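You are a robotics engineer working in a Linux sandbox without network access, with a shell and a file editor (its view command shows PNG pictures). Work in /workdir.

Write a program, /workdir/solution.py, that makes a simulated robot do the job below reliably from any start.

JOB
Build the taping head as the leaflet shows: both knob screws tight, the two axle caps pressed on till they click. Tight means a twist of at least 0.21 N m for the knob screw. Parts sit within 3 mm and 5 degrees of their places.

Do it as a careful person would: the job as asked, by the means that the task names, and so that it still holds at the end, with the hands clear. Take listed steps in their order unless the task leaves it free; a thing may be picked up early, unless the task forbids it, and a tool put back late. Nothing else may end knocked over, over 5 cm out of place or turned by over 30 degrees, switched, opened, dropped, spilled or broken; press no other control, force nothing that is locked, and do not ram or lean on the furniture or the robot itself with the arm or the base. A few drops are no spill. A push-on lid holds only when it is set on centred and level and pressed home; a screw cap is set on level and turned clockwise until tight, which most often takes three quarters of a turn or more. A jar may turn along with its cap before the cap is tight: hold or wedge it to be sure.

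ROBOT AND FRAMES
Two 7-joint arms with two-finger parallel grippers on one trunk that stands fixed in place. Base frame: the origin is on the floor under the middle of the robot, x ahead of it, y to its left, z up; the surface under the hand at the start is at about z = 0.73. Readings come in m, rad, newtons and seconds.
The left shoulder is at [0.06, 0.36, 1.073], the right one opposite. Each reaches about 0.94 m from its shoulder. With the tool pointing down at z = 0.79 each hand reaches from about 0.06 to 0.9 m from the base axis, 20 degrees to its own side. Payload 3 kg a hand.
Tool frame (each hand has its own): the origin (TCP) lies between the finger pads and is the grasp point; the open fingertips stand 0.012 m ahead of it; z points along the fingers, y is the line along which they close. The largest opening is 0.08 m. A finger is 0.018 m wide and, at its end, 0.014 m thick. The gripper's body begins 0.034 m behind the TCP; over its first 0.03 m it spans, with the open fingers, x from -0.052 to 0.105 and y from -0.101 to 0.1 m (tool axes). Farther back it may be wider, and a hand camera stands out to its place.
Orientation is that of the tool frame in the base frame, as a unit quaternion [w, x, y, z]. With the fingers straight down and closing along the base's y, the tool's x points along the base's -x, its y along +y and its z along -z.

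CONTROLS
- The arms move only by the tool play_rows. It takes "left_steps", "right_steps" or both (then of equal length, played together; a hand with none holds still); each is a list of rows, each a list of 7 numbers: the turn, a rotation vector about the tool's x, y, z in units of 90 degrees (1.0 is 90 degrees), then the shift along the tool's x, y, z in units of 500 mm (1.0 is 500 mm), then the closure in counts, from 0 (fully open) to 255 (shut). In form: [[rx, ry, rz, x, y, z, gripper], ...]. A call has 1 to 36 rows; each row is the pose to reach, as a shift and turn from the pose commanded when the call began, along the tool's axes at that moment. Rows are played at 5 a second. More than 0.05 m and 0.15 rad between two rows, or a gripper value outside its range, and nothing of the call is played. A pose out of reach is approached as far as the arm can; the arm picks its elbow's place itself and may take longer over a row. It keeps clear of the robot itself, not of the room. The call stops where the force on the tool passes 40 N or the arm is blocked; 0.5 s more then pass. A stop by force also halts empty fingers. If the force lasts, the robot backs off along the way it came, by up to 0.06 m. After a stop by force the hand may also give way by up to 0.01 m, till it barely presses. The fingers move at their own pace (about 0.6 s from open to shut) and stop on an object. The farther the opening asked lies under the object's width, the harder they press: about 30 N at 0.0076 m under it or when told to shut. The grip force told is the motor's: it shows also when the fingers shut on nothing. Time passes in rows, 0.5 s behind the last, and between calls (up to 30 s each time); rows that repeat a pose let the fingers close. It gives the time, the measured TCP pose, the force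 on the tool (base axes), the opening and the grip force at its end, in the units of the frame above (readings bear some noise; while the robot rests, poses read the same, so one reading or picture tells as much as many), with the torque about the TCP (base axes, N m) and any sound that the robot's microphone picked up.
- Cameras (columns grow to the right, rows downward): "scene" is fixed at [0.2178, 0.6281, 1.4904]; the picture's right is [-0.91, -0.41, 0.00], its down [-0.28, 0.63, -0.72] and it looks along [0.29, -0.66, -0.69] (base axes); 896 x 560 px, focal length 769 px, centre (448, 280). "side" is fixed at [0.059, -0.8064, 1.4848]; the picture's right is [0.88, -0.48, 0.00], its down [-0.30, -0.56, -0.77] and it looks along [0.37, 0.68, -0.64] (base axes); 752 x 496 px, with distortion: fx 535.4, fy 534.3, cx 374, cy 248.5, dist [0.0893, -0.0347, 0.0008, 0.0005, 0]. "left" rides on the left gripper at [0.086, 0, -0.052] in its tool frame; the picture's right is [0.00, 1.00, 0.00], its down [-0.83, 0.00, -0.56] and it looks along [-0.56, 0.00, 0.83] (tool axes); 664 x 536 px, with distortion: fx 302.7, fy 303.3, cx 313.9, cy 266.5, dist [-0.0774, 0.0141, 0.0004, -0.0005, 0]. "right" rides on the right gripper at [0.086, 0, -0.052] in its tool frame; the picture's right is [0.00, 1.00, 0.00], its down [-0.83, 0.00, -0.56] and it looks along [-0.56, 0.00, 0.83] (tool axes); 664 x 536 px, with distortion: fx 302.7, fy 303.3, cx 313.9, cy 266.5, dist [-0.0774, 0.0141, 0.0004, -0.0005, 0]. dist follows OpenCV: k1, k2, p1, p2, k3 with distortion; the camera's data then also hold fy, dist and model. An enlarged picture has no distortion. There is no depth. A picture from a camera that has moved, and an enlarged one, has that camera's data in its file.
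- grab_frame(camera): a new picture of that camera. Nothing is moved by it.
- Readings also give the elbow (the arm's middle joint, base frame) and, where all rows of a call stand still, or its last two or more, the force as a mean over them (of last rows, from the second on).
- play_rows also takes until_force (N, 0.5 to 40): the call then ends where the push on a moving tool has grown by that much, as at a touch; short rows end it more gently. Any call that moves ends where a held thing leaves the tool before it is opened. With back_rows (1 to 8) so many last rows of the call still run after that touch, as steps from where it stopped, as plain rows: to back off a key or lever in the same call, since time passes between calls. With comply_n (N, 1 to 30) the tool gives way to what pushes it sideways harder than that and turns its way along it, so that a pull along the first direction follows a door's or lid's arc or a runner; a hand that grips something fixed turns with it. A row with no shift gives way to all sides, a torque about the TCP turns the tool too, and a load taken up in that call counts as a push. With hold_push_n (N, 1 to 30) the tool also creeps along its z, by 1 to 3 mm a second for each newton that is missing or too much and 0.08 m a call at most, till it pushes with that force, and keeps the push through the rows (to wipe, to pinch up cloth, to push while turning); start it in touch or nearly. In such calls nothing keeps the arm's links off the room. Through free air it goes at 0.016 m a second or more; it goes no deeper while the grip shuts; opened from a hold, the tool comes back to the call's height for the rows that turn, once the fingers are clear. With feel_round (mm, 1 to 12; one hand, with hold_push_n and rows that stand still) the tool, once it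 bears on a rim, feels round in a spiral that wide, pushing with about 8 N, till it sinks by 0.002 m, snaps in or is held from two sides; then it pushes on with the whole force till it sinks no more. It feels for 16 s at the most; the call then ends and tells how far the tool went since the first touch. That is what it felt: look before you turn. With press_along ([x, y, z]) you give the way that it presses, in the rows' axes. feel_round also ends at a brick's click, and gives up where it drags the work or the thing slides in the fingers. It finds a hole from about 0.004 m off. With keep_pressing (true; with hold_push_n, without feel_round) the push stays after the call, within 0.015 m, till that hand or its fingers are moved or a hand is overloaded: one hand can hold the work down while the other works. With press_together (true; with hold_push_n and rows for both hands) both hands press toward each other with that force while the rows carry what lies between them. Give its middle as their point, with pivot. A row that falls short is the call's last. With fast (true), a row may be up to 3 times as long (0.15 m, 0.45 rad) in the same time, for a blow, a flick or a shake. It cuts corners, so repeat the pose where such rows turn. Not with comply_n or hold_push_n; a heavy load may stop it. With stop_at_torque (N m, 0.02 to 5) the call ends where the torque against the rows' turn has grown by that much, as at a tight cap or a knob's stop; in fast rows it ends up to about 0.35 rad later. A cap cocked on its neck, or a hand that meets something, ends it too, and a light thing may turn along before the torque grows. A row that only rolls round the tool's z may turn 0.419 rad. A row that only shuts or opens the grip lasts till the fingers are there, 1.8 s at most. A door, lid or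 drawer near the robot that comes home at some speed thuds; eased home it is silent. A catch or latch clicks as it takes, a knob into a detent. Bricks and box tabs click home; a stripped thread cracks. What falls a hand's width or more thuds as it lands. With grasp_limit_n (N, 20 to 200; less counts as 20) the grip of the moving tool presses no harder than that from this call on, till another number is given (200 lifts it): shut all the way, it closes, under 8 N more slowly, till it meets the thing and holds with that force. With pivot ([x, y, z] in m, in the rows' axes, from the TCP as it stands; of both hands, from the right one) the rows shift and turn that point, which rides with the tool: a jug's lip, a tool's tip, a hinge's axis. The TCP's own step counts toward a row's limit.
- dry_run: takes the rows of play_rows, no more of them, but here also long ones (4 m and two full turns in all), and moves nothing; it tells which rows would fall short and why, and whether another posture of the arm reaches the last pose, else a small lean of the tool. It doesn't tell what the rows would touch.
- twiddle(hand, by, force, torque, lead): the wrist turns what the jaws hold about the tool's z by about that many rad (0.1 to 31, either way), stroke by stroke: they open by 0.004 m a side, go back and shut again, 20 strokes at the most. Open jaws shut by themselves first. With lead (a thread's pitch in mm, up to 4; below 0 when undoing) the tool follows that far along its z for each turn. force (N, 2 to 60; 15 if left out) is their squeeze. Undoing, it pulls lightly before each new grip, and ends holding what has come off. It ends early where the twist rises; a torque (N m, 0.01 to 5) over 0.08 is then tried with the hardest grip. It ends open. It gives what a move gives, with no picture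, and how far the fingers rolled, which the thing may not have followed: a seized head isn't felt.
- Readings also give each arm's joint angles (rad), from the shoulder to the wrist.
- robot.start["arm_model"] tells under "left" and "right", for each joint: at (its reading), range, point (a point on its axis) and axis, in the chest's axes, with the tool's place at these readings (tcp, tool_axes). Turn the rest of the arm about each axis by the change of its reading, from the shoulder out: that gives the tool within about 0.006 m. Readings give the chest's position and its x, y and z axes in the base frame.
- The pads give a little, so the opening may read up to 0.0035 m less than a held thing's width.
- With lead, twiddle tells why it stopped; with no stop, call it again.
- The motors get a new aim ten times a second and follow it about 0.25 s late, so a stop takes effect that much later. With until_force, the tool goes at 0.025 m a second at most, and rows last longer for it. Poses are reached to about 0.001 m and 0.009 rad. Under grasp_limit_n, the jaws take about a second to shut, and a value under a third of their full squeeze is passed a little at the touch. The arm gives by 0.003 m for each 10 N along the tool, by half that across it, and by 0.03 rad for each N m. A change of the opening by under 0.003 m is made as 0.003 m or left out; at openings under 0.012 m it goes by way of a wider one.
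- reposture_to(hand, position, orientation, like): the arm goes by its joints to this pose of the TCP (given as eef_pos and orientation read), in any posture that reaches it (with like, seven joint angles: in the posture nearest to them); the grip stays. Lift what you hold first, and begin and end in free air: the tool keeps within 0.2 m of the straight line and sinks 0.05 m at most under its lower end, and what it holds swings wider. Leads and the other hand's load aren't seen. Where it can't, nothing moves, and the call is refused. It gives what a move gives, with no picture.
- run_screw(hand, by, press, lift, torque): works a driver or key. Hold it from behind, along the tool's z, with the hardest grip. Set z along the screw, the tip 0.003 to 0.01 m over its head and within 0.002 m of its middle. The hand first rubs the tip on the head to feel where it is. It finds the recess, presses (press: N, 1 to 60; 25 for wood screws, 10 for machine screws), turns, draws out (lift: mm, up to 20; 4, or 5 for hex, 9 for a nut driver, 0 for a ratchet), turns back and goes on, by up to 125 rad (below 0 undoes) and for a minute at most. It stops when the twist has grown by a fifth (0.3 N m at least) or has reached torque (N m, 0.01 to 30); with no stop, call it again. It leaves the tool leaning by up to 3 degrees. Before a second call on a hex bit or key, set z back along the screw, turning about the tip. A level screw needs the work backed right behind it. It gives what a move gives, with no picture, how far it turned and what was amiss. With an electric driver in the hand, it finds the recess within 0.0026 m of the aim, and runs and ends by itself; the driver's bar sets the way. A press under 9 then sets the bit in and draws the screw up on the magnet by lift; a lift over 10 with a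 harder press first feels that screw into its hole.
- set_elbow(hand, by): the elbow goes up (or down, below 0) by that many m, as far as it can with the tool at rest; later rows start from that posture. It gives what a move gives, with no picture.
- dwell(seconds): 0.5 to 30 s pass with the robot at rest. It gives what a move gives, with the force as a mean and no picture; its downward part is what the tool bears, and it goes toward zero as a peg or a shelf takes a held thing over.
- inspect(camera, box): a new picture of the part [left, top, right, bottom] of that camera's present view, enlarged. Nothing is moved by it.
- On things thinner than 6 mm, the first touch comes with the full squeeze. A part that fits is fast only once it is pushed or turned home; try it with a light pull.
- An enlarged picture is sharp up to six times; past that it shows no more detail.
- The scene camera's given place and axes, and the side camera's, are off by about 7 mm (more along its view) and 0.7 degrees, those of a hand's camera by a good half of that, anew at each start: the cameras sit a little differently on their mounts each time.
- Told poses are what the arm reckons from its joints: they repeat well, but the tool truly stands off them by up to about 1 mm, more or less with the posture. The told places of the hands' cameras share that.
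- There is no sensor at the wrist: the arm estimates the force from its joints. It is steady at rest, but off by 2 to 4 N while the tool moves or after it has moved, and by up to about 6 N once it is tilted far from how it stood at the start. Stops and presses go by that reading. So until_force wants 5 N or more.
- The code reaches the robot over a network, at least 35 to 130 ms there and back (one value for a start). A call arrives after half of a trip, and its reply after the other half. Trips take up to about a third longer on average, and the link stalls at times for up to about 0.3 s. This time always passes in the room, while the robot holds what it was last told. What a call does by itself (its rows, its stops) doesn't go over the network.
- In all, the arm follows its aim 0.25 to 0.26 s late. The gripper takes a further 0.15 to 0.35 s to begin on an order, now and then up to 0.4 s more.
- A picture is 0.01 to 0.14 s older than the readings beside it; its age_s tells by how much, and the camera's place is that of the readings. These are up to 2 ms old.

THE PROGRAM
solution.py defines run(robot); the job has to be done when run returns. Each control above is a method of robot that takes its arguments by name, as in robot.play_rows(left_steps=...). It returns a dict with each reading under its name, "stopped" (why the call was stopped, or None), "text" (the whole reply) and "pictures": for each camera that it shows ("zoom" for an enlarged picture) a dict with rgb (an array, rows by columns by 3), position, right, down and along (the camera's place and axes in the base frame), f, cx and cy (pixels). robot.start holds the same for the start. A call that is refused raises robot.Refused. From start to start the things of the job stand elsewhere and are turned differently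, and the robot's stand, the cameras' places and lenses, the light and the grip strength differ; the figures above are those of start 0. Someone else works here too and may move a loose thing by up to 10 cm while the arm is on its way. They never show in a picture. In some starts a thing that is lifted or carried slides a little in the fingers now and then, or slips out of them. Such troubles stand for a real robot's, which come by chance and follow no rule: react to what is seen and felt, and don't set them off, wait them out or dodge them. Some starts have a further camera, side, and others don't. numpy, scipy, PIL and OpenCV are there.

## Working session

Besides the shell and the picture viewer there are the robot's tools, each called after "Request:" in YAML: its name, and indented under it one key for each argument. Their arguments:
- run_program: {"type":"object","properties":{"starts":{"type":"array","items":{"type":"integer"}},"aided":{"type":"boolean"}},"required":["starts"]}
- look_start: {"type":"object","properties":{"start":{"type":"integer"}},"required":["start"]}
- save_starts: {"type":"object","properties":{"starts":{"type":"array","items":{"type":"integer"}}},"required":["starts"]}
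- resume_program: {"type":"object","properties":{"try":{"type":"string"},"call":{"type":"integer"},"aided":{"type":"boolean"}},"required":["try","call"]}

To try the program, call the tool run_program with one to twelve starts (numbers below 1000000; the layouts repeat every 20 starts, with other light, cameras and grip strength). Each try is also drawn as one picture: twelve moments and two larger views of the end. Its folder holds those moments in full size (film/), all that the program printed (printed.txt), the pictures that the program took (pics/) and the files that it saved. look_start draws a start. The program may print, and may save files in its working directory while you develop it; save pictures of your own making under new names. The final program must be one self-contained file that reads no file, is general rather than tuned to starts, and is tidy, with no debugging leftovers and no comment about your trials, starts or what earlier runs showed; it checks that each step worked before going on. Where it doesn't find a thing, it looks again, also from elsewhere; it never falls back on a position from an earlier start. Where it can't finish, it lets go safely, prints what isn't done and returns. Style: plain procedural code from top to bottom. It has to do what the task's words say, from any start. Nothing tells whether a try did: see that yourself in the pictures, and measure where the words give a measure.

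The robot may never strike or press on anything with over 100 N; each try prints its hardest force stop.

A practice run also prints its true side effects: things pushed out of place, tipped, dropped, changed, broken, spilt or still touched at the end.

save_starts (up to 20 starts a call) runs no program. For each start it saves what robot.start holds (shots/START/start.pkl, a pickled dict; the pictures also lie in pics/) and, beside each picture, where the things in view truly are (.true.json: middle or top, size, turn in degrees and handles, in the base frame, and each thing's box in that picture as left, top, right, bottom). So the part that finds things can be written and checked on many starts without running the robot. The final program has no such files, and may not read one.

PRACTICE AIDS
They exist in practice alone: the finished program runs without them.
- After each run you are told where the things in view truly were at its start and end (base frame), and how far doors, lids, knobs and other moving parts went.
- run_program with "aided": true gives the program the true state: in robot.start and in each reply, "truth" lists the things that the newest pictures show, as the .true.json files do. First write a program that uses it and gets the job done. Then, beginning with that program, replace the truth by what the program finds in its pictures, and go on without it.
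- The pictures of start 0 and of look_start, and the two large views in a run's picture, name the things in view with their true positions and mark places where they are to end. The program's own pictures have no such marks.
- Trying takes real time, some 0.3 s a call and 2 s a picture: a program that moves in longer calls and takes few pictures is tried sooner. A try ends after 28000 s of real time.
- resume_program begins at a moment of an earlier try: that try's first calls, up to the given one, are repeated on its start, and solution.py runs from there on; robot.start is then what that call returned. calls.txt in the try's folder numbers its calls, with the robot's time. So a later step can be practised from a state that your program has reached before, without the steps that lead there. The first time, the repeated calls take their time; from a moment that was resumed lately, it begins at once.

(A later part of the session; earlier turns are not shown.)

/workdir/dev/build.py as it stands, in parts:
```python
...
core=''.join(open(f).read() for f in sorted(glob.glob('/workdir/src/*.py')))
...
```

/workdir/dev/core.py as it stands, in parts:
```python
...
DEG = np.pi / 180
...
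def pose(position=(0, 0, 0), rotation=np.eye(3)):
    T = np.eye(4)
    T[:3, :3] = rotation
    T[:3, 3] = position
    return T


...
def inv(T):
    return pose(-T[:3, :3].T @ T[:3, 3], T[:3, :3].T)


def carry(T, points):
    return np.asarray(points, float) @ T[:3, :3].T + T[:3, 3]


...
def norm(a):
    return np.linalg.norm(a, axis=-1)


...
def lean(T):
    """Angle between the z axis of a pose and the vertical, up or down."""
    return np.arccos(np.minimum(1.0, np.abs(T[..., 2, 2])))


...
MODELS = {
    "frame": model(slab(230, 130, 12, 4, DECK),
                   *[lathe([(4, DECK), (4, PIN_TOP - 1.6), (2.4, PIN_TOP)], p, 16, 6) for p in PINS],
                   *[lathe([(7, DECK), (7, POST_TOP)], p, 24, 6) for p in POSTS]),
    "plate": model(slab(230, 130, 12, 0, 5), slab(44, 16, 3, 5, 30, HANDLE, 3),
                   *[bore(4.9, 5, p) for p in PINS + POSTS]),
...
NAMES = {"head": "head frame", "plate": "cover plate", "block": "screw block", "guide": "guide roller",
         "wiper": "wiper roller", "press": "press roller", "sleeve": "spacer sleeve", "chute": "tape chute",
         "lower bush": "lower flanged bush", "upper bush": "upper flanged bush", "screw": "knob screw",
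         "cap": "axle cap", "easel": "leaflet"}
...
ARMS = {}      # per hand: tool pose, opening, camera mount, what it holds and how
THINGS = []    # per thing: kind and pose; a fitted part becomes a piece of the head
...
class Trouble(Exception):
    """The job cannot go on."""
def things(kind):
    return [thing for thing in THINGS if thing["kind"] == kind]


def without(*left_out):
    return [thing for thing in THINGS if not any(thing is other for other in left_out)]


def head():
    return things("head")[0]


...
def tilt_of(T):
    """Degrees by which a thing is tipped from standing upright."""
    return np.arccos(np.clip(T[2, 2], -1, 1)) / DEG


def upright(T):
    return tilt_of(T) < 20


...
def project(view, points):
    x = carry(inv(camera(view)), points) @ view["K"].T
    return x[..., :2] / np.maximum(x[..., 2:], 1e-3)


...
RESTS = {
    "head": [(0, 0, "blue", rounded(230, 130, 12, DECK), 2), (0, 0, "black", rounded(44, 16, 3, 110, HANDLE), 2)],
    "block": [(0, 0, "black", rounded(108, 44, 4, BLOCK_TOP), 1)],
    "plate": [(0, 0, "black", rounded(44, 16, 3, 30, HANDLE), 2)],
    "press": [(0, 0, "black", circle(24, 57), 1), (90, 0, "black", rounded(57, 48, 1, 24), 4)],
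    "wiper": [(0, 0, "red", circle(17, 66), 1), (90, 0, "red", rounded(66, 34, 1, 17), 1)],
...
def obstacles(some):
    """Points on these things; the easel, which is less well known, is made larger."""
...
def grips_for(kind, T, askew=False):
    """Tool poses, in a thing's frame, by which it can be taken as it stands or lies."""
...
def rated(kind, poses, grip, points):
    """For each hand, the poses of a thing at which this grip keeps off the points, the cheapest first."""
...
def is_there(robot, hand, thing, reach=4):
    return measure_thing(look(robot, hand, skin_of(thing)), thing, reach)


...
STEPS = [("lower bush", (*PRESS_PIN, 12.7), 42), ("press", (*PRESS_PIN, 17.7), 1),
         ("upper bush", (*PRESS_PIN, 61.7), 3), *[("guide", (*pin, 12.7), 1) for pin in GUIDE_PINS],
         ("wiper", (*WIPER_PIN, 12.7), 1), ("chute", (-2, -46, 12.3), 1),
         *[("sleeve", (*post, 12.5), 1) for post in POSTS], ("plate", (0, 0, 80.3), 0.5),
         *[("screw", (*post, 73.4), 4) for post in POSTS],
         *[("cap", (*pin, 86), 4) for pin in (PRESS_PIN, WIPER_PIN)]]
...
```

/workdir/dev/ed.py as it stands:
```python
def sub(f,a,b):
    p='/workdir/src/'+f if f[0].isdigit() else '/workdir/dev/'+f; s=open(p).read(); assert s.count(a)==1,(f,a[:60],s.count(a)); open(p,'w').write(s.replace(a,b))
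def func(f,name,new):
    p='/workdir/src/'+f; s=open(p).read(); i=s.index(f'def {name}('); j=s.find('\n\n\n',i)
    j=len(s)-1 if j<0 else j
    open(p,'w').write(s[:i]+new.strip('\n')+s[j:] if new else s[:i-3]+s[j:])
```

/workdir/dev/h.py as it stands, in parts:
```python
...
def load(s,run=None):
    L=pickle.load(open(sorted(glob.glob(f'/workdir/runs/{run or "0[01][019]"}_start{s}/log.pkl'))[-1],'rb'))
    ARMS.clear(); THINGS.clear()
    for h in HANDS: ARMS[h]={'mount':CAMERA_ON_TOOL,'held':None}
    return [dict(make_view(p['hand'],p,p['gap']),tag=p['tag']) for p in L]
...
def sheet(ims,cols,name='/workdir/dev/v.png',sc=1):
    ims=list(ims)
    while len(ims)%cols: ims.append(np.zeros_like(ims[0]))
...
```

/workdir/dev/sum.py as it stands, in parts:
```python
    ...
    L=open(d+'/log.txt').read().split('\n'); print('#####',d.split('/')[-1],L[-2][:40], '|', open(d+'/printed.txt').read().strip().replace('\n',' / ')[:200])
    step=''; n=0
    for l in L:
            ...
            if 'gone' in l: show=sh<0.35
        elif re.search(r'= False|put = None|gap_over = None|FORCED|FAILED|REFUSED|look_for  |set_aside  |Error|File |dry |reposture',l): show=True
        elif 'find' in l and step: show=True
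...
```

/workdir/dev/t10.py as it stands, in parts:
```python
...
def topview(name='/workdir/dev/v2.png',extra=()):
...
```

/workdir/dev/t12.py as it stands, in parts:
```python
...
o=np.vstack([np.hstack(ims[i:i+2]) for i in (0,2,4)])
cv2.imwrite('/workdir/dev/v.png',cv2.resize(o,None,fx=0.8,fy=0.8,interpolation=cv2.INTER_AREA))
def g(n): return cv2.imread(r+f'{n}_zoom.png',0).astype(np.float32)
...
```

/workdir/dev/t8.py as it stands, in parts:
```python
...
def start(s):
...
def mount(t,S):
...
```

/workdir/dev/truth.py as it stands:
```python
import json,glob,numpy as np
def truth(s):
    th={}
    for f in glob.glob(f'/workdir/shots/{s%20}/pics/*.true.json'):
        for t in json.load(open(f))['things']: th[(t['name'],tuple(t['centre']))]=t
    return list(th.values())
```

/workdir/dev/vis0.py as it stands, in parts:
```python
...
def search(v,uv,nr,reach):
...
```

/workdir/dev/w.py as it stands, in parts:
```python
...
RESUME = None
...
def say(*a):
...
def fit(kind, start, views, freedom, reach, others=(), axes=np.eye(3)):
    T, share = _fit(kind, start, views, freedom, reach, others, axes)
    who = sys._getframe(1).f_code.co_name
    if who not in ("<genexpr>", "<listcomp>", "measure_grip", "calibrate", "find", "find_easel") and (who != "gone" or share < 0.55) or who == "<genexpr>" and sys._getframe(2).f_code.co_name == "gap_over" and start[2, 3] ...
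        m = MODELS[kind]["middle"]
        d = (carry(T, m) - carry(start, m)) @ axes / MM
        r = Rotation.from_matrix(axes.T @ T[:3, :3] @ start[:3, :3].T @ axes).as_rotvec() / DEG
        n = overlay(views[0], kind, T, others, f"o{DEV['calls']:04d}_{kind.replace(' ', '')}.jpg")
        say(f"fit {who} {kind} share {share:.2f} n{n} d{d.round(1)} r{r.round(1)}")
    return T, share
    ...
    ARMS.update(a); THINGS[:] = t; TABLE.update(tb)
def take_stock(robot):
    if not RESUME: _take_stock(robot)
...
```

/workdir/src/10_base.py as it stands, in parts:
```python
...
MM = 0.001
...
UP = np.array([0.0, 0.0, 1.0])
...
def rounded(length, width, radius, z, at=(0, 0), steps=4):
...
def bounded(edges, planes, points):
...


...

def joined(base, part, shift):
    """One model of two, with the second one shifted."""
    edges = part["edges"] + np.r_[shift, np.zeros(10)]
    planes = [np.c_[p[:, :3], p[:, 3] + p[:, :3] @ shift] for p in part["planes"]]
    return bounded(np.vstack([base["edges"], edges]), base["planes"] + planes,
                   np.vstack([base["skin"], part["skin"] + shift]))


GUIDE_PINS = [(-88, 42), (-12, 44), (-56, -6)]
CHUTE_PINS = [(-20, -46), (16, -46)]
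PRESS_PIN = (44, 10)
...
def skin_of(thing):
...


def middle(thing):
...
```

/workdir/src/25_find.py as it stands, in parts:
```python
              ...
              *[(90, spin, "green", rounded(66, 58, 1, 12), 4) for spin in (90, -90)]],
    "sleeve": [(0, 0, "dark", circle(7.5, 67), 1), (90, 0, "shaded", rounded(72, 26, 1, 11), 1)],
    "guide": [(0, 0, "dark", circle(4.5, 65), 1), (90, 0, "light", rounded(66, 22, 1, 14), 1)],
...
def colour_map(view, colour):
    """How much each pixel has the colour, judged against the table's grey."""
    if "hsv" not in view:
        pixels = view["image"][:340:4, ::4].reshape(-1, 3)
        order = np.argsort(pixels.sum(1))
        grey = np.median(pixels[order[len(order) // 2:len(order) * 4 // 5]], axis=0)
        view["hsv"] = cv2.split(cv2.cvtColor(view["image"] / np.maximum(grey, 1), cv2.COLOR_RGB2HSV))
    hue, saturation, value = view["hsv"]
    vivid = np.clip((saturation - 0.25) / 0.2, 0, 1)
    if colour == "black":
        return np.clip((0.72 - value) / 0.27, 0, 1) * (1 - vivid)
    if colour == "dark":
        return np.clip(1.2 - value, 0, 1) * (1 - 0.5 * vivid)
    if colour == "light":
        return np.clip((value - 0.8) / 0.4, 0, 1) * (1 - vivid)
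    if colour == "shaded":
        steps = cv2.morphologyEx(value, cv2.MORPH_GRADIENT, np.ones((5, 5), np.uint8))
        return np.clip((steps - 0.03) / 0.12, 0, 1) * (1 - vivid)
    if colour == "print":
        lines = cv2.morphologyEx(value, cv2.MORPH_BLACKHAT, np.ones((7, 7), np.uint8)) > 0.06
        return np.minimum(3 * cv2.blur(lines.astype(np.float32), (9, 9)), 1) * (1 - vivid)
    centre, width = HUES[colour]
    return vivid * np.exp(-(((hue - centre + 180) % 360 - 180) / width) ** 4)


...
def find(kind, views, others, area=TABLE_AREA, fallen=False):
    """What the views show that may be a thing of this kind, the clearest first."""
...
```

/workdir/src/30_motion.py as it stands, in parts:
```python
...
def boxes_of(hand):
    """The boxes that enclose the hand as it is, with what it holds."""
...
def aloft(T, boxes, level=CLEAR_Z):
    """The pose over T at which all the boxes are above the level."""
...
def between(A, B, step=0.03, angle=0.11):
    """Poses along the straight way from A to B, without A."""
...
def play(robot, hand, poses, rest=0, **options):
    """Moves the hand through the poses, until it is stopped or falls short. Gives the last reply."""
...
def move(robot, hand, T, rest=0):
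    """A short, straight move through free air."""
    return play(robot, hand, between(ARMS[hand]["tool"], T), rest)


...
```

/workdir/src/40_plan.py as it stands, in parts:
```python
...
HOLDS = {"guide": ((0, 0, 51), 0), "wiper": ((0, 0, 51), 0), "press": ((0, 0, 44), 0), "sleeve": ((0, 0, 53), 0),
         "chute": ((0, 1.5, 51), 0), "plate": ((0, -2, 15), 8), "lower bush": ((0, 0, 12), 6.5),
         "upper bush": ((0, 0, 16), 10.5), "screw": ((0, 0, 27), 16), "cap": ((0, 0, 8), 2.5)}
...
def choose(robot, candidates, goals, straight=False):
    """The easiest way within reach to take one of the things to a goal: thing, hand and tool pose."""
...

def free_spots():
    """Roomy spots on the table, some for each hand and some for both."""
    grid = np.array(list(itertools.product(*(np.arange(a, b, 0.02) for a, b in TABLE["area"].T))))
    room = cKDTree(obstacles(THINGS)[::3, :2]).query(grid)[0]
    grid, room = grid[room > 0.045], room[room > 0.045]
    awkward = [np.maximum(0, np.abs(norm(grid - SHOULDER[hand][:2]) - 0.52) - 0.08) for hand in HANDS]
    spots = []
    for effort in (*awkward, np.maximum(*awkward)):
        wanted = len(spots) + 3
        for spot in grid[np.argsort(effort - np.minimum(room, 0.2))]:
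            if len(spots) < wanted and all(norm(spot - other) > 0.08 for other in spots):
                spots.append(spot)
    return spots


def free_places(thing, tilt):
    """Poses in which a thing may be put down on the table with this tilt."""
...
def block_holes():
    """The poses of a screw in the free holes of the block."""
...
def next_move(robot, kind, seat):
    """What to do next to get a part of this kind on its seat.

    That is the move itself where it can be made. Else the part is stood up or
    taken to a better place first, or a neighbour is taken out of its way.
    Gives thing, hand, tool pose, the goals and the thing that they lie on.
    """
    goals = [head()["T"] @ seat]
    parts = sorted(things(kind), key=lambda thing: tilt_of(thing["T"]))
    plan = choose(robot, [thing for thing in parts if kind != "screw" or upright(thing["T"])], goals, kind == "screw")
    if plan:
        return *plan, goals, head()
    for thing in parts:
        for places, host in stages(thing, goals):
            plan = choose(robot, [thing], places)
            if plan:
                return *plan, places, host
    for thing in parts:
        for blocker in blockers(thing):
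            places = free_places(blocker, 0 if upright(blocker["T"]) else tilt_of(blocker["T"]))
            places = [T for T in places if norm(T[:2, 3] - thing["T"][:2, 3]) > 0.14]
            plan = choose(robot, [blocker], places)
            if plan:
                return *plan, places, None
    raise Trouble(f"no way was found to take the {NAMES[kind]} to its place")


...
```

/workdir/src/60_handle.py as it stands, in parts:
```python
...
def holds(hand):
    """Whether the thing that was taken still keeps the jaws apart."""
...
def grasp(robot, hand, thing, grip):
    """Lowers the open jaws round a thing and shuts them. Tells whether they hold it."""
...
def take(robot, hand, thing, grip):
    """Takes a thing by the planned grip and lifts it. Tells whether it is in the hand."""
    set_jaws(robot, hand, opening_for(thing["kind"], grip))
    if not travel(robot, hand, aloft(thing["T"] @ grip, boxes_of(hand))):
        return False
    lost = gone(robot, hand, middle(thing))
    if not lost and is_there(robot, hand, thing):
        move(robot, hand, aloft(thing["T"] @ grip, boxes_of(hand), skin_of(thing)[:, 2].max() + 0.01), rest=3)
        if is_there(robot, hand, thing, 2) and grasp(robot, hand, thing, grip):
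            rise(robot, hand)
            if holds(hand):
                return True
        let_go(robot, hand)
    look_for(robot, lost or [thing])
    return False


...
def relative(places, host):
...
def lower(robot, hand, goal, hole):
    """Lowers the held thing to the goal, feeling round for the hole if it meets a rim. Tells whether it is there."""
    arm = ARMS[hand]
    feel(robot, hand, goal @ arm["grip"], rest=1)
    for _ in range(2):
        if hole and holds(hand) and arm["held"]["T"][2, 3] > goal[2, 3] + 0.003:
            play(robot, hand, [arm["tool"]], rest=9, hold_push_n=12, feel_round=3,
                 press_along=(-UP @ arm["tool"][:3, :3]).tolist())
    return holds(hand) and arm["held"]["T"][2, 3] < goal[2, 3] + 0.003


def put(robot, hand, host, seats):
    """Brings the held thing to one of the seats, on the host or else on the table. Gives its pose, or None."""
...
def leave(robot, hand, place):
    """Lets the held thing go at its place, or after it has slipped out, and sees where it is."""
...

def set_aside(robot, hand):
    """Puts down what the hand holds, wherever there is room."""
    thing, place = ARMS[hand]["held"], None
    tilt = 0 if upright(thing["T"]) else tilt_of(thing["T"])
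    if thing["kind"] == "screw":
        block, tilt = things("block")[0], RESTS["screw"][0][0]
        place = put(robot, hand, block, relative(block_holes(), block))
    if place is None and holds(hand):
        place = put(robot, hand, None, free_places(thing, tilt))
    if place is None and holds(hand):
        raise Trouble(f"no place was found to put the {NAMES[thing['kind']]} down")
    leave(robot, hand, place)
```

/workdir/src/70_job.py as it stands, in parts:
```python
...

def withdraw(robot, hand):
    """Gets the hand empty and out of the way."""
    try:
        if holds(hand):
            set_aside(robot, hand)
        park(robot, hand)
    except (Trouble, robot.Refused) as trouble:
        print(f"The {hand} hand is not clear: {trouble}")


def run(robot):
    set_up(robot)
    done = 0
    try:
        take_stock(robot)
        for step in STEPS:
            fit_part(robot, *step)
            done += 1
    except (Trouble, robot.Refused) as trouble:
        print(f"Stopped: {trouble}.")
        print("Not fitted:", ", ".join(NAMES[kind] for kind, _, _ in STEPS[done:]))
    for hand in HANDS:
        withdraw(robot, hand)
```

```bash
cd /workdir; cat > dev/lg.sh <<'E'
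#!/bin/bash
grep -E "$2" /workdir/runs/$1/log.txt | sed -E 's/the force on the tool changed by as much as was asked.*tool got/force/; s/ +/ /g; s/\{.hold_push_n[^}]*\}/SPIRAL/; s/play_rows //' | cut -c1-${3:-220}
E
chmod +x dev/lg.sh; dev/lg.sh 017_start41 "=====|residual|OFFSET|hold_push|lowered|FORCED|find |truly|40 N|gap_over" 330
```

```text
[28 33s] find head ['[ 0.445 -0.01 0.777] 0.54/1.37 t0']
[61 83s] find block ['[ 0.515 -0.34 0.744] 0.99/1.57 t0', '[1.021 0.349 0.745] 0.54/0.93 t0', '[0.966 0.468 0.745] 0.43/0.81 t0', '[0.966 0.397 0.745] 0.41/0.77 t0', '[0.966 0.315 0.745] 0.37/0.74 t0']
[61 83s] find plate ['[ 0.376 -0.314 0.744] 0.90/1.56 t0']
[61 83s] find press ['[0.478 0.174 0.759] 0.91/1.46 t0', '[0.992 0.303 0.759] 0.47/0.77 t0', '[0.986 0.438 0.758] 0.39/0.73 t0']
[61 83s] find wiper ['[0.455 0.324 0.763] 0.91/1.48 t0', '[ 0.804 -0.569 0.764] 0.34/0.86 t0']
[61 83s] find chute ['[0.349 0.256 0.763] 0.84/1.39 t0']
[61 83s] find sleeve ['[0.567 0.071 0.764] 0.88/1.33 t0', '[0.425 0.381 0.763] 0.71/1.19 t0']
[61 83s] find guide ['[0.555 0.249 0.763] 0.86/1.26 t0', '[ 0.604 -0.039 0.764] 0.82/1.22 t0', '[0.704 0.214 0.763] 0.83/1.20 t0']
[61 83s] find upper bush ['[0.368 0.151 0.74 ] 0.84/1.70 t0', '[0.338 0.025 0.74 ] 0.45/1.02 t0']
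[61 83s] find lower bush ['[0.337 0.024 0.74 ] 0.73/1.59 t0']
[61 83s] find screw ['[ 0.542 -0.243 0.739] 0.79/1.44 t66', '[ 0.575 -0.201 0.741] 0.74/1.42 t65', '[ 0.832 -0.593 0.741] 0.41/0.78 t65']
[61 83s] find cap ['[ 0.461 -0.164 0.739] 0.78/1.54 t0', '[0.599 0.014 0.739] 0.75/1.48 t0']
[61 83s] ===== step 0 lower bush
[84 124s] residual [ 0.4 0.1 43.9]
[85 125s] OFFSET (2, 0)
[87 132s] SPIRAL | the left tool went since the first touch: [-0.0022, 0.0009, -0.0527] / stopped in row 10 (left hand): it sank and bears again, or is held from two sides; the commanded pose is now the measured one | F [0.3, -0.4, 0.2] M [0.12, -0.01, 0.04] gap 0.0149 z 0.7914
[87 132s] lowered True [ -1.8 0.6 -12.7]
[91 136s] < gap_over = 0.000670291349691432 cpu0.1
[91 136s] ===== step 1 press
[113 157s] residual [ 0.4 0.3 79.4]
[114 159s] OFFSET (0, 2.5)
[116 170s] SPIRAL | the left tool went since the first touch: [-0.001, -0.0018, -0.0128] / stopped in row 10 (left hand): it sank and bears again, or is held from two sides; the commanded pose is now the measured one | F [-0.3, 0.1, 0.2] M [-0.15, 0.19, 0.03] gap 0.0475 z 0.7987
[116 170s] lowered True [-0.7 -1.9 -1.1]
[120 173s] < gap_over = 0.0003793997697811857 cpu0.1
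[120 173s] ===== step 2 upper bush
[142 196s] residual [ 0.5 -0. 33.9]
[143 197s] OFFSET (-2, 0)
[144 201s] lowered True [1.3 1. 0.5]
[148 204s] < gap_over = 0.0006201611603112722 cpu0.1
[148 204s] ===== step 3 guide
[170 228s] residual [ 0.1 0.4 84.1]
[171 230s] OFFSET (0, -3)
[173 240s] SPIRAL | the left tool went since the first touch: [-0.0005, 0.0022, -0.078] | F [0.1, 0.0, 1.0] M [-0.04, 0.16, 0.09] gap 0.0234 z 0.8012
[173 240s] lowered True [-0. 2.2 -0.1]
[177 243s] < gap_over = 0.00044644603437926644 cpu0.2
[177 243s] ===== step 4 guide
[193 273s] FORCED DROP guide
[205 289s] find guide ['[ 0.601 -0.04 0.742] 0.83/1.62 t90', '[0.437 0.044 0.763] 0.97/1.29 t0', '[0.421 0.046 0.763] 0.66/1.06 t0', '[0.73 0.149 0.763] 0.40/0.71 t0']
[205 289s] truly [([0.401, -0.099, 0.776], 0), ([0.6, -0.038, 0.742], 90), ([0.703, 0.215, 0.763], 0)]
[230 320s] residual [ 0.5 0.4 83.8]
[231 326s] lowered True [ 0.3 -0.4 0.2]
[235 330s] < gap_over = 0.0004926830489896394 cpu0.2
[235 330s] ===== step 5 guide
[255 358s] residual [-0.8 0.2 10.3]
[256 360s] lowered True [ 0.2 -0.3 0.4]
[282 393s] residual [-0.2 0.1 84.7]
[283 400s] lowered True [-0.1 0.1 -0.3]
[287 404s] < gap_over = 0.0005262824915370778 cpu0.2
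[287 404s] ===== step 6 wiper
[310 432s] residual [-0.2 0.5 84.5]
[311 438s] lowered True [0.1 0.2 0.9]
[315 442s] < gap_over = 0.0006114271173880415 cpu0.2
[315 442s] ===== step 7 chute
[339 475s] residual [ 0.1 -0. 85.4]
[340 476s] OFFSET (2, 0)
[342 486s] SPIRAL | the right tool went since the first touch: [-0.0016, 0.0, -0.0797] | F [0.6, -0.7, 4.4] M [0.08, 0.3, 0.07] gap 0.0208 z 0.7995
[342 486s] lowered True [-1.3 -0.1 -1.3]
[346 490s] < gap_over = 1.1228638881477515e-05 cpu0.2
[346 490s] ===== step 8 sleeve
[368 515s] residual [ 0.8 -0.6 85.5]
[369 516s] OFFSET (-2, 1)
[371 524s] SPIRAL | the right tool went since the first touch: [0.0025, -0.0022, -0.0677] / stopped in row 10 (right hand): it sank and bears again, or is held from two sides; the commanded pose is now the measured one | F [0.2, 0.0, 0.0] M [0.05, 0.35, 0.09] gap 0.0211 z 0.8027
[371 524s] lowered True [ 3. -1.5 -0.8]
[375 528s] < gap_over = 0.0005189736796914479 cpu0.3
[375 528s] ===== step 9 sleeve
[393 560s] FORCED DROP sleeve
[405 580s] find sleeve ['[0.438 0.377 0.74 ] 0.52/0.86 t90']
[405 580s] truly [([0.435, 0.376, 0.741], 90), ([0.492, -0.108, 0.777], 0)]
[430 611s] residual [-0. -0.3 84.8]
[431 617s] lowered True [-0.6 0.6 0.3]
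[435 621s] < gap_over = 0.00040643325084632753 cpu0.3
[435 621s] ===== step 10 plate
[464 666s] residual [-0.1 -0.1 18.7]
[465 668s] OFFSET (2, 1)
[467 672s] SPIRAL | the right tool went since the first touch: [-0.0008, -0.0006, -0.0119] / stopped in row 10 (right hand): it sank and bears again, or is held from two sides; the commanded pose is now the measured one | F [0.5, -0.1, -3.6] M [0.0, 0.1, -0.02] gap 0.0158 z 0.8325
[467 672s] lowered True [-1.4 -0.8 -0.7]
[471 675s] < gap_over = 2.524957028682273e-06 cpu0.3
[471 675s] ===== step 11 screw
[495 710s] residual [ 0.3 0.2 14.9]
[496 712s] lowered True [-0.1 -0.9 2.5]
[524 748s] residual [ 0.9 0.3 20.9]
[525 749s] OFFSET (2.5, 0)
[527 755s] SPIRAL | the right tool went since the first touch: [-0.0025, 0.0002, -0.006] / stopped in row 10 (right hand): it sank and bears again, or is held from two sides; the commanded pose is now the measured one | F [0.4, -1.0, 0.6] M [0.01, 0.14, -0.04] gap 0.0261 z 0.844
[527 755s] lowered True [-1.6 0.6 2.2]
[534 896s] < gap_over = 0.00040027821140697917 cpu0.3
[534 896s] ===== step 12 screw
[556 925s] residual [ 0.5 -0.8 16.9]
[557 927s] lowered True [-0. 0.5 0.3]
[582 954s] residual [ 0.6 -0.1 22.1]
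[583 956s] lowered True [-0.3 -0. 2.1]
[590 1096s] < gap_over = 0.00011994719118979535 cpu0.4
[590 1096s] ===== step 13 cap
[613 1124s] residual [ 0.1 0.2 10.3]
[614 1126s] OFFSET (0, 2.5)
[616 1134s] SPIRAL | the right tool went since the first touch: [-0.0003, -0.0033, -0.0083] / heard: snap / stopped in row 10 (right hand): it sank and bears again, or is held from two sides; the commanded pose is now the measured one | F [0.9, 1.2, -0.1] M [0.22, 0.25, 0.12] gap 0.0168 z 0.833
[616 1134s] lowered True [ 0.1 -2.1 -3. ]
[621 1139s] < gap_over = 0.0005576035196726004 cpu0.4
[621 1139s] ===== step 14 cap
[636 1162s] FORCED DROP cap
[648 1182s] find cap ['[ 0.454 -0.134 0.739] 0.81/1.65 t90', '[ 0.454 -0.133 0.737] 0.64/1.48 t180', '[ 0.454 -0.133 0.739] 0.49/1.33 t0']
[648 1182s] truly [([0.431, 0.033, 0.825], 0), ([0.454, -0.134, 0.739], 90)]
[661 1202s] {} | stops so far: 1, the hardest at 40 N / stopped in row 4 (left hand): the force on the tool passed its limit at 40 N (the readings are from after the stop); the commanded pose is now the measured one | F [0.5, 1.4, 0.7] M [0.21, 0.2, 0.1] gap 0.0297 z 0.8186
[664 1206s] {'until_force': 10} | stops so far: 1, the hardest at 40 N | F [0.2, -0.8, 0.8] M [0.33, 0.26, 0.0] gap 0.0294 z 0.7476
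[675 1220s] residual [-0.2 -0.7 8.2]
[676 1222s] {'until_force': 10} | stops so far: 1, the hardest at 40 N | F [-1.1, 2.1, 1.0] M [-0.07, 0.06, 0.07] gap 0.0168 z 0.835
[676 1222s] lowered True [-0.3 0.6 -0.7]
[677 1223s] {'until_force': 28} | heard: snap / stops so far: 1, the hardest at 40 N / stopped in row 5 (left hand): force | F [-3.0, 1.4, 1.0] M [0.13, -0.15, 0.12] gap 0.0168 z 0.8313
[681 1227s] < gap_over = 2.7214526706731412e-05 cpu0.4
```

```bash
cd /workdir; sed -n '/^\[648/,/^\[677/p' runs/017_start41/log.txt | cut -c1-200 | head -30; cat > dev/lp.py <<'E'
# last pictures: python lp.py run nth_from_end count
import sys,glob,os,cv2,numpy as np
fs=sorted(glob.glob(f'/workdir/runs/{sys.argv[1]}/pics/*.png'),key=lambda f:int(os.path.basename(f).split('_')[0]))
a=int(sys.argv[2]); n=int(sys.argv[3])
fs=fs[a:][:n] if a<0 else [f for f in fs if int(os.path.basename(f).split('_')[0])>=a][:n]
ims=[cv2.putText(cv2.resize(cv2.imread(f),(443,357),interpolation=cv2.INTER_AREA),os.path.basename(f),(3,14),0,.5,(0,0,255)) for f in fs]
while len(ims)%3: ims.append(ims[0]*0)
cv2.imwrite('/workdir/dev/v.png',np.vstack([np.hstack(ims[i:i+3]) for i in range(0,len(ims),3)]))
E
python dev/lp.py 017_start41 -10 6
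```

```text
[648 1182s]  find cap ['[ 0.454 -0.134  0.739] 0.81/1.65 t90', '[ 0.454 -0.133  0.737] 0.64/1.48 t180', '[ 0.454 -0.133  0.739] 0.49/1.33 t0']
[648 1182s]     truly [([0.431, 0.033, 0.825], 0), ([0.454, -0.134, 0.739], 90)]
[651 1188s]   fit measure_thing cap share 0.99 n82 d[ 0.  -0.2 -0.1] r[-0.  -0.   1.5]
[651 1188s]  < confirmed = (cap@[ 0.454 -0.134  0.739]) cpu0.1
[651 1188s] < look_for = None cpu2.1
[655 1193s] < next_move = (cap@[ 0.454 -0.134  0.739], left, [ 0.4545 -0.1382  0.7466]y-88t45.0, ([0.4777 0.0823 0.8195]y-269t0.1), head@[ 0.442 -0.011  0.787]) cpu0.1
[655 1193s] > take  left cap@[ 0.454 -0.134  0.739] [-0.0078  0.      0.0122]y-0t45.0
[660 1200s]  fit measure_thing cap share 0.93 n42 d[ 0.1 -0.2  0. ] r[-0.  -0.  -0.4]
[661 1202s]  play_rows {} | stops so far: 1, the hardest at 40 N / stopped in row 4 (left hand): the force on the tool passed its limit at 40 N (the readings are from after the stop); the commanded po
[662 1202s]  fit measure_thing cap share 1.00 n42 d[0.1 0.2 0. ] r[-0. -0.  0.]
[664 1206s]   play_rows {'until_force': 10} | stops so far: 1, the hardest at 40 N | F [0.2, -0.8, 0.8] M [0.33, 0.26, 0.0] gap 0.0294 z 0.7476
[665 1207s]  < grasp = True cpu0.0
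[666 1211s] < take = True cpu0.4
[666 1211s] > put  left head@[ 0.442 -0.011  0.787] ([ 0.092 -0.038  0.09 ]y0t0.0)
[670 1216s]   fit grip cap share 0.82 n50 d[1.1 0.  0.9] r[ 0. -0. -0.] TRUE d[-1.3 -0.3  0.1] tilt 13 vs 0.1
[671 1216s]   fit measure_thing head share 0.86 n1009 d[ 0.9 -0.8  1.5] r[ 0.1 -0.  -0.2]
[673 1218s]   fit grip cap share 1.00 n41 d[-1.7  0.  -0.7] r[  0.  -10.8  -0. ] TRUE d[ 0.6 -0.8  0.2] tilt 13 vs 10.9
[674 1218s]   fit measure_thing head share 0.90 n1054 d[-0.1  0.2  0. ] r[ 0. -0. -0.]
[675 1220s]  < line_up = [0.4789 0.0815 0.8213]y-89t0.1 cpu1.0
[675 1220s]  residual [-0.2 -0.7  8.2]
[676 1222s]  play_rows {'until_force': 10} | stops so far: 1, the hardest at 40 N | F [-1.1, 2.1, 1.0] M [-0.07, 0.06, 0.07] gap 0.0168 z 0.835
[676 1222s]  lowered True [-0.3  0.6 -0.7]
[676 1222s] < put = [0.4789 0.0815 0.8213]y-89t0.1 cpu1.0
[677 1223s]  play_rows {'until_force': 28} | heard: snap / stops so far: 1, the hardest at 40 N / stopped in row 5 (left hand): the force on the tool changed by as much as was asked; the commanded pos
```

View /workdir/dev/v.png

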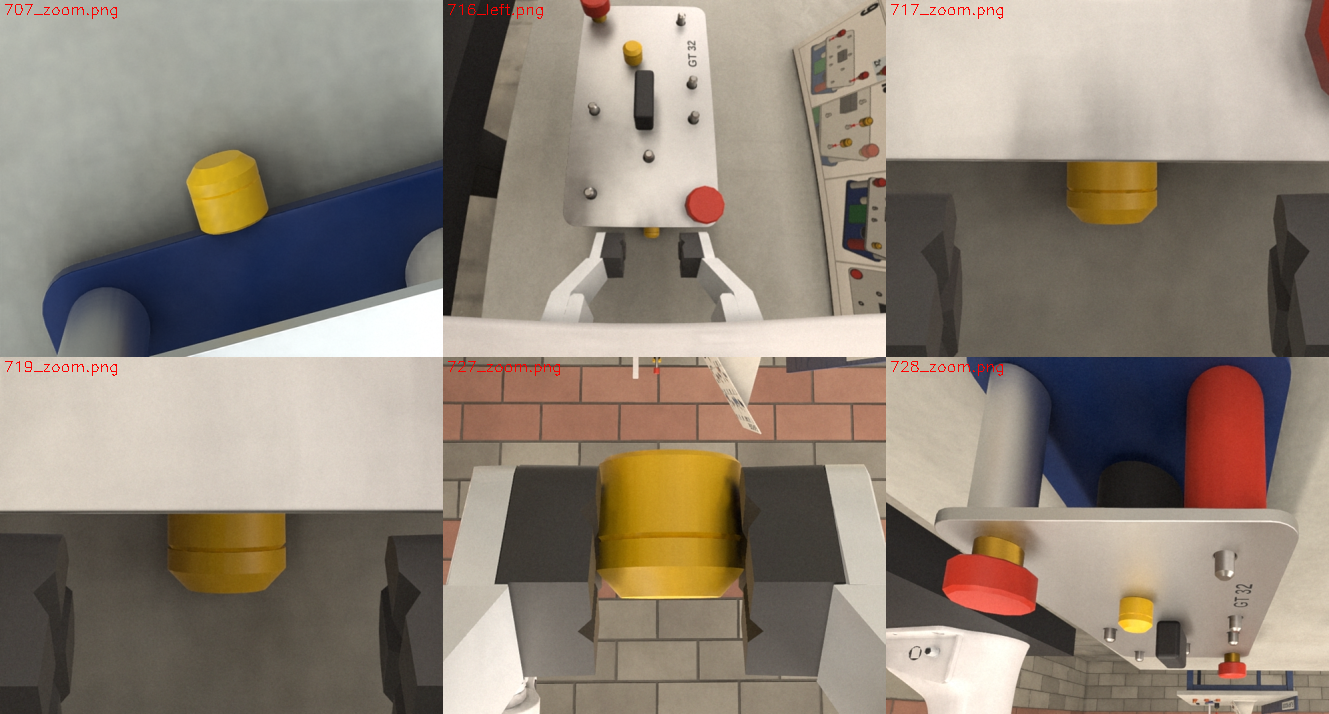

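```bash
cd /workdir/dev; cat > t17.py <<'E'
from h import *
def loadfind(f):
    kind,views,a,arms,MODELS['head'],truth=pickle.load(open(f,'rb')); ARMS.clear(); ARMS.update(arms); THINGS[:]=a[0]
    return kind,views,a,truth
if __name__=='__main__':
    kind,views,a,truth=loadfind(sys.argv[1]); p=np.array(eval(sys.argv[2])); ims=[]
    for v in views:
        u=project(v,p).astype(int); im=np.clip(v['image'][:,:,::-1],0,255).astype(np.uint8)
        ims.append(cv2.resize(cv2.getRectSubPix(im,(140,140),tuple(map(float,u))),None,fx=3,fy=3,interpolation=cv2.INTER_CUBIC))
    sheet(ims,3)
E
python t17.py ../runs/017_start41/find405.pkl "[0.435,0.376,0.741]"
```

```text
(no output)
```

View /workdir/dev/v.png

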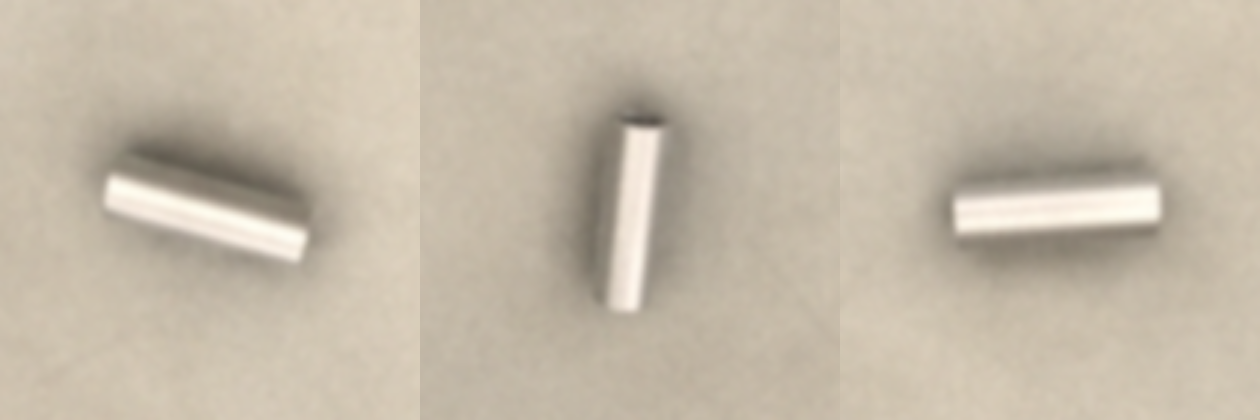

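```bash
cd /workdir/dev; python - <<'E'
from ed import *
sub('25_find.py','(90, 0, "shaded", rounded(72, 26, 1, 11), 1)','(90, 0, "light", rounded(66, 12, 1, 20), 1)')
sub('25_find.py','''    if colour == "shaded":
        steps = cv2.morphologyEx(value, cv2.MORPH_GRADIENT, np.ones((5, 5), np.uint8))
        return np.clip((steps - 0.03) / 0.12, 0, 1) * (1 - vivid)
''','')
func('10_base.py','joined','''
def joined(base, part, shift):
    """One model of two, with the second one shifted. The room under it, out of reach from above, counts as filled."""
    edges = part["edges"] + np.r_[shift, np.zeros(10)]
    planes = [np.c_[p[:, :3], p[:, 3] + p[:, :3] @ shift] for p in part["planes"]]
    foot = part["skin"][part["skin"][:, 2] < MM] + shift
    skirt = [foot - depth * UP for depth in np.arange(0.012, shift[2] - 0.01, 0.012)]
    return bounded(np.vstack([base["edges"], edges]), base["planes"] + planes,
                   np.vstack([base["skin"], part["skin"] + shift, *skirt]))
''')
sub('30_motion.py','return play(robot, hand, between(ARMS[hand]["tool"], T), rest)','return play(robot, hand, between(ARMS[hand]["tool"], T, 0.02), rest)')
sub('60_handle.py','''        move(robot, hand, aloft(thing["T"] @ grip, boxes_of(hand), skin_of(thing)[:, 2].max() + 0.01), rest=3)
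        if is_there(robot, hand, thing, 2) and grasp(robot, hand, thing, grip):''','''        over = aloft(thing["T"] @ grip, boxes_of(hand), skin_of(thing)[:, 2].max() + 0.01)
        stopped = move(robot, hand, over, rest=3)["stopped"]
        if not stopped and is_there(robot, hand, thing, 2) and grasp(robot, hand, thing, grip):''')
E
cd ..; python dev/build.py; cd dev; python - <<'E'
from t17 import *
kind,views,a,truth=loadfind('../runs/017_start41/find405.pkl')
print([(middle(t).round(3),round(t['share'],2),round(t['score'],2)) for t in find(kind,views,*a)])
E
./lg.sh 017_start41 "fit.*sleeve" | sed -n 8,20p
(OMP_NUM_THREADS=1 timeout 500 python t8.py 21,22,23,24,25,26,27,28,29,30 > a.txt 2>&1 &) ; OMP_NUM_THREADS=1 timeout 500 python t8.py 31,32,33,34,35,36,37,38,39,40 > b.txt 2>&1; sleep 10; cat a.txt b.txt | cut -c1-330
```

```text
[(array([0.436, 0.375, 0.74 ]), np.float64(0.68), np.float64(1.37))]
[408 585s] fit measure_thing sleeve share 0.90 n131 d[-1.6 -1.4 0.6] r[-0. -0. 9.1]
[415 590s] fit measure_thing sleeve share 0.87 n108 d[-0.9 0.9 0.2] r[0. 0. 0.]
[417 592s] fit measure_thing sleeve share 0.94 n104 d[ 0.4 -0.1 0.6] r[0. 0. 0.]
[425 607s] fit grip sleeve share 0.96 n81 d[-0.6 0.2 0.2] r[ 0. -0. -0.] TRUE d[ 0.3 -1. 0.2] tilt 1 vs 0.2
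[428 609s] fit grip sleeve share 1.00 n80 d[-0. -0.1 0.2] r[ 0. -0. -0.] TRUE d[ 1.3 -0.7 -0.2] tilt 0 vs 0.3
[435 621s] fit <genexpr> sleeve share 0.96 n135 d[-0.1 0. 0.4] r[-0.1 0.1 -0.1]
21 screw l 2.3+5.8 t0/66; cap r 2.0+0.9 t20/20 5s
22 chute l 1.8+1.0 t0/0; screw r 0.9+0.0 t0/0->[0.271 0.187]; screw r 1.5+4.3 t20/20 skew40->[ 0.611 -0.585] 8s
23 guide l 0.0+0.0 t0/0->[0.523 0.311]; chute l 2.1+1.0 t0/0; screw l 1.4+0.7 t25/25->[0.515 0.225]; screw r 5.6+5.2 t20/20 skew52->[ 0.603 -0.625] 10s
24  6s
25 upper bush r 1.2+1.8 t10/10 6s
26 screw r 4.4+2.7 t25/40; cap r 2.4+0.9 t20/20 6s
27 sleeve r 0.0+0.0 t0/0->[ 0.609 -0.615] 9s
28 chute l 0.1+0.2 t10/10->[0.517 0.365]; cap l 1.9+0.9 t20/20 7s
29 chute r 0.0+3.3 t0/0 6s
30  6s
31 lower bush r 1.7+1.1 t20/20; screw r 2.8+1.9 t20/20 skew14->[ 0.463 -0.56 ] 6s
32 screw r 2.9+5.8 t0/66 6s
33 chute l 0.0+0.1 t0/0->[0.585 0.311] 6s
34 screw l 1.1+3.2 t20/20 skew27->[0.39  0.218]; cap r 1.9+1.5 t30/30 7s
35 upper bush l 2.0+1.8 t10/10 6s
36 screw r 0.6+1.9 t20/20 skew14->[0.363 0.162] 7s
37 screw r 3.2+2.7 t25/41; cap r 3.4+0.9 t20/20 6s
38 screw l 1.6+1.9 t20/20 skew14->[0.563 0.652] 7s
39 chute l 0.4+0.2 t10/10->[0.422 0.153]; screw r 2.2+3.7 t15/50; CAP!! 7s
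40 upper bush l 1.4+1.8 t10/10; screw r 0.3+2.7 t0/0 skew27->[ 0.322 -0.66 ] 7s
```

```bash
cd /workdir/dev; cat > t18.py <<'E'
from t8 import *
from t10 import topview
start(39)
def show(tag):
    for t in things('cap'):
        e=carry(inv(things('easel')[0]['T']),middle(t)); hh=carry(inv(head()['T']),middle(t))
        r=[(round(lean(g)/DEG),round(min([c[0][0] for c in rated('cap',[t['T']],g,obstacles(without(t))).values() if c],default=99),1)) for g in grips_for('cap',t['T'])]
        print(tag,middle(t),'easel dist',round(e[2]/np.sin(60*DEG),3),'head',hh,r)
show('bare'); topview()
for k,place,d in STEPS[:13]: mount(things(k)[0],pose(np.array(place)*MM))
show('full')
for s in range(21,41):
    start(s); E=things('easel')[0]
    print(s,[ (t['kind'],round(carry(inv(E['T']),t['T'][:3,3])[2]/np.sin(60*DEG),3)) for t in without(E) if carry(inv(E['T']),t['T'][:3,3])[2]<0.055 and abs(carry(inv(E['T']),t['T'][:3,3])[1])<0.22],end=' ')
E
python t18.py
```

```text
bare [ 0.334 -0.16   0.738] easel dist 0.322 head [ 0.106 -0.122  0.008] [(0, np.float64(0.1)), (10, np.float64(0.1)), (10, np.float64(0.3)), (20, np.float64(0.5)), (20, np.float64(0.6)), (30, np.float64(1.0)), (30, 99), (45, np.float64(2.3)), (45, 99)]
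bare [ 0.586 -0.133  0.739] easel dist 0.069 head [0.078 0.13  0.008] [(0, np.float64(0.5)), (10, np.float64(1.1)), (10, np.float64(1.6)), (20, np.float64(1.1)), (20, np.float64(1.1)), (30, 99), (30, 99), (45, 99), (45, 99)]
full [ 0.334 -0.16   0.738] easel dist 0.322 head [ 0.106 -0.122  0.008] [(0, np.float64(1.0)), (10, 99), (10, np.float64(0.8)), (20, np.float64(1.0)), (20, np.float64(0.6)), (30, np.float64(1.0)), (30, 99), (45, np.float64(2.3)), (45, 99)]
full [ 0.586 -0.133  0.739] easel dist 0.069 head [0.078 0.13  0.008] [(0, 99), (10, 99), (10, 99), (20, 99), (20, 99), (30, 99), (30, 99), (45, 99), (45, 99)]
21 [] 22 [('screw', np.float64(0.062))] 23 [('cap', np.float64(0.034))] 24 [] 25 [('screw', np.float64(0.02))] 26 [('sleeve', np.float64(0.044)), ('guide', np.float64(0.056)), ('cap', np.float64(0.051))] 27 [] 28 [] 29 [] 30 [] 31 [('wiper', np.float64(0.053)), ('screw', np.float64(0.048)), ('cap', np.float64(0.039))] 32 [('guide', np.float64(0.061))] 33 [] 34 [] 35 [('screw', np.float64(0.036))] 36 [] 37 [('wiper', np.float64(0.058))] 38 [('sleeve', np.float64(0.042))] 39 [('lower bush', np.float64(0.04))] 40 [] 
```

```bash
cd /workdir/dev; python - <<'E'
from ed import *
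func('40_plan.py','blockers','''
def cost_to_take(thing, points):
    takes = (rated(thing["kind"], [thing["T"]], grip, points) for grip in grips_for(thing["kind"], thing["T"], True))
    return min((choices[0][0] for take in takes for choices in take.values() if choices), default=np.inf)


def blockers(thing):
    """The loose neighbours of a thing, first those without which it could be taken."""
    def distance(neighbour):
        return norm(skin_of(neighbour)[:, :2] - middle(thing)[:2]).min()

    near = [other for other in without(thing) if other["kind"] in HOLDS and distance(other) < 0.11
            and not (other["kind"] == "screw" and upright(other["T"]))]
    return sorted(near, key=lambda other: (cost_to_take(thing, obstacles(without(thing, other))), distance(other)))
''')
sub('70_job.py','''def withdraw(''','''def fetch_early(robot):
    """Moves away the small parts that would be shut in once the head has been built up."""
    built = MODELS["head"]
    for kind, place, _ in STEPS:
        built = joined(built, MODELS[kind], np.array(place) * MM)
    points = np.vstack([carry(head()["T"], built["skin"]), obstacles(things("easel") + things("block"))])
    for thing in 2 * (things("cap") + things("screw")):
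        if not (thing["kind"] == "screw" and upright(thing["T"])) and cost_to_take(thing, points) > 4:
            plan = choose(robot, [thing], free_places(thing, as_it_rests(thing)))
            if plan and take(robot, plan[1], thing, inv(thing["T"]) @ plan[2]):
                set_aside(robot, plan[1])


def withdraw(''')
sub('70_job.py','''        take_stock(robot)
''','''        take_stock(robot)
        fetch_early(robot)
''')
sub('40_plan.py','free_places(blocker, 0 if upright(blocker["T"]) else tilt_of(blocker["T"]))','free_places(blocker, as_it_rests(blocker))')
sub('40_plan.py','''def free_spots(''','''def as_it_rests(thing):
    """The tilt, of those at which its kind rests on the table, that is nearest to the thing's own."""
    return min((rest[0] for rest in RESTS[thing["kind"]]), key=lambda tilt: abs(tilt - tilt_of(thing["T"])))


def free_spots(''')
func('60_handle.py','set_aside','''
def set_aside(robot, hand):
    """Puts down what the hand holds, wherever there is room."""
    thing, place = ARMS[hand]["held"], None
    if thing["kind"] == "screw":
        block = things("block")[0]
        place = put(robot, hand, block, relative(block_holes(), block))
    for tilt, *_ in sorted(RESTS[thing["kind"]], key=lambda rest: abs(rest[0] - tilt_of(thing["T"]))):
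        if place is None and holds(hand):
            place = put(robot, hand, None, free_places(thing, tilt))
    if place is None and holds(hand):
        raise Trouble(f"no place was found to put the {NAMES[thing['kind']]} down")
    leave(robot, hand, place)
''')
sub('60_handle.py','''    return holds(hand) and arm["held"]["T"][2, 3] < goal[2, 3] + 0.003''','''    return holds(hand) and arm["held"]["T"][2, 3] < goal[2, 3] + (0.003 if hole else 0.015)''')
sub('w.py','''def take_stock(robot):''','''_fetch_early = fetch_early
def fetch_early(robot):
    if not RESUME: _fetch_early(robot)
def take_stock(robot):''')
sub('w.py','''say(f"fit {who} {kind}''','''say(f"fit {who.replace('<genexpr>', 'seated')} {kind}''')
sub('sum.py',"elif re.search(r'= False|","elif re.search(r'hold_push|> take .*(cap|screw)' if not step else r'hold_push|40 N|= False|")
sub('sum.py',"    step=''; n=0","    step=''; n=0; L=[re.sub(r'\\{.hold_push_n[^}]*\\}|/ stopped in row 10.*measured one','hold_push',l) for l in L]")
E
cd ..; python dev/build.py; cd dev; python - <<'E'
from t8 import *
core.take=lambda r,h,t,g: print('   fetch',t['kind'],middle(t),h) 
for s in range(21,41):
    start(s); t0=time.time(); fetch_early(None); print(s,round(time.time()-t0),end='; ')
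E
cd ..; python dev/build.py w.py 'MAX_CALLS=1100'
```

```text
21 1;    fetch screw [ 0.538 -0.161  0.741] right
   fetch screw [ 0.538 -0.161  0.741] right
22 1;    fetch screw [ 0.746 -0.12   0.74 ] right
   fetch screw [ 0.746 -0.12   0.74 ] right
23 2; 24 1; 25 1;    fetch screw [ 0.438 -0.191  0.741] right
   fetch screw [ 0.438 -0.191  0.741] right
26 3; 27 1; 28 1; 29 1; 30 1;    fetch screw [ 0.642 -0.146  0.741] right
   fetch screw [ 0.642 -0.146  0.741] right
31 1; 32 1; 33 1; 34 1; 35 1; 36 1; 37 1; 38 1;    fetch cap [ 0.586 -0.133  0.739] right
   fetch cap [ 0.586 -0.133  0.739] right
39 3; 40 1; 
```

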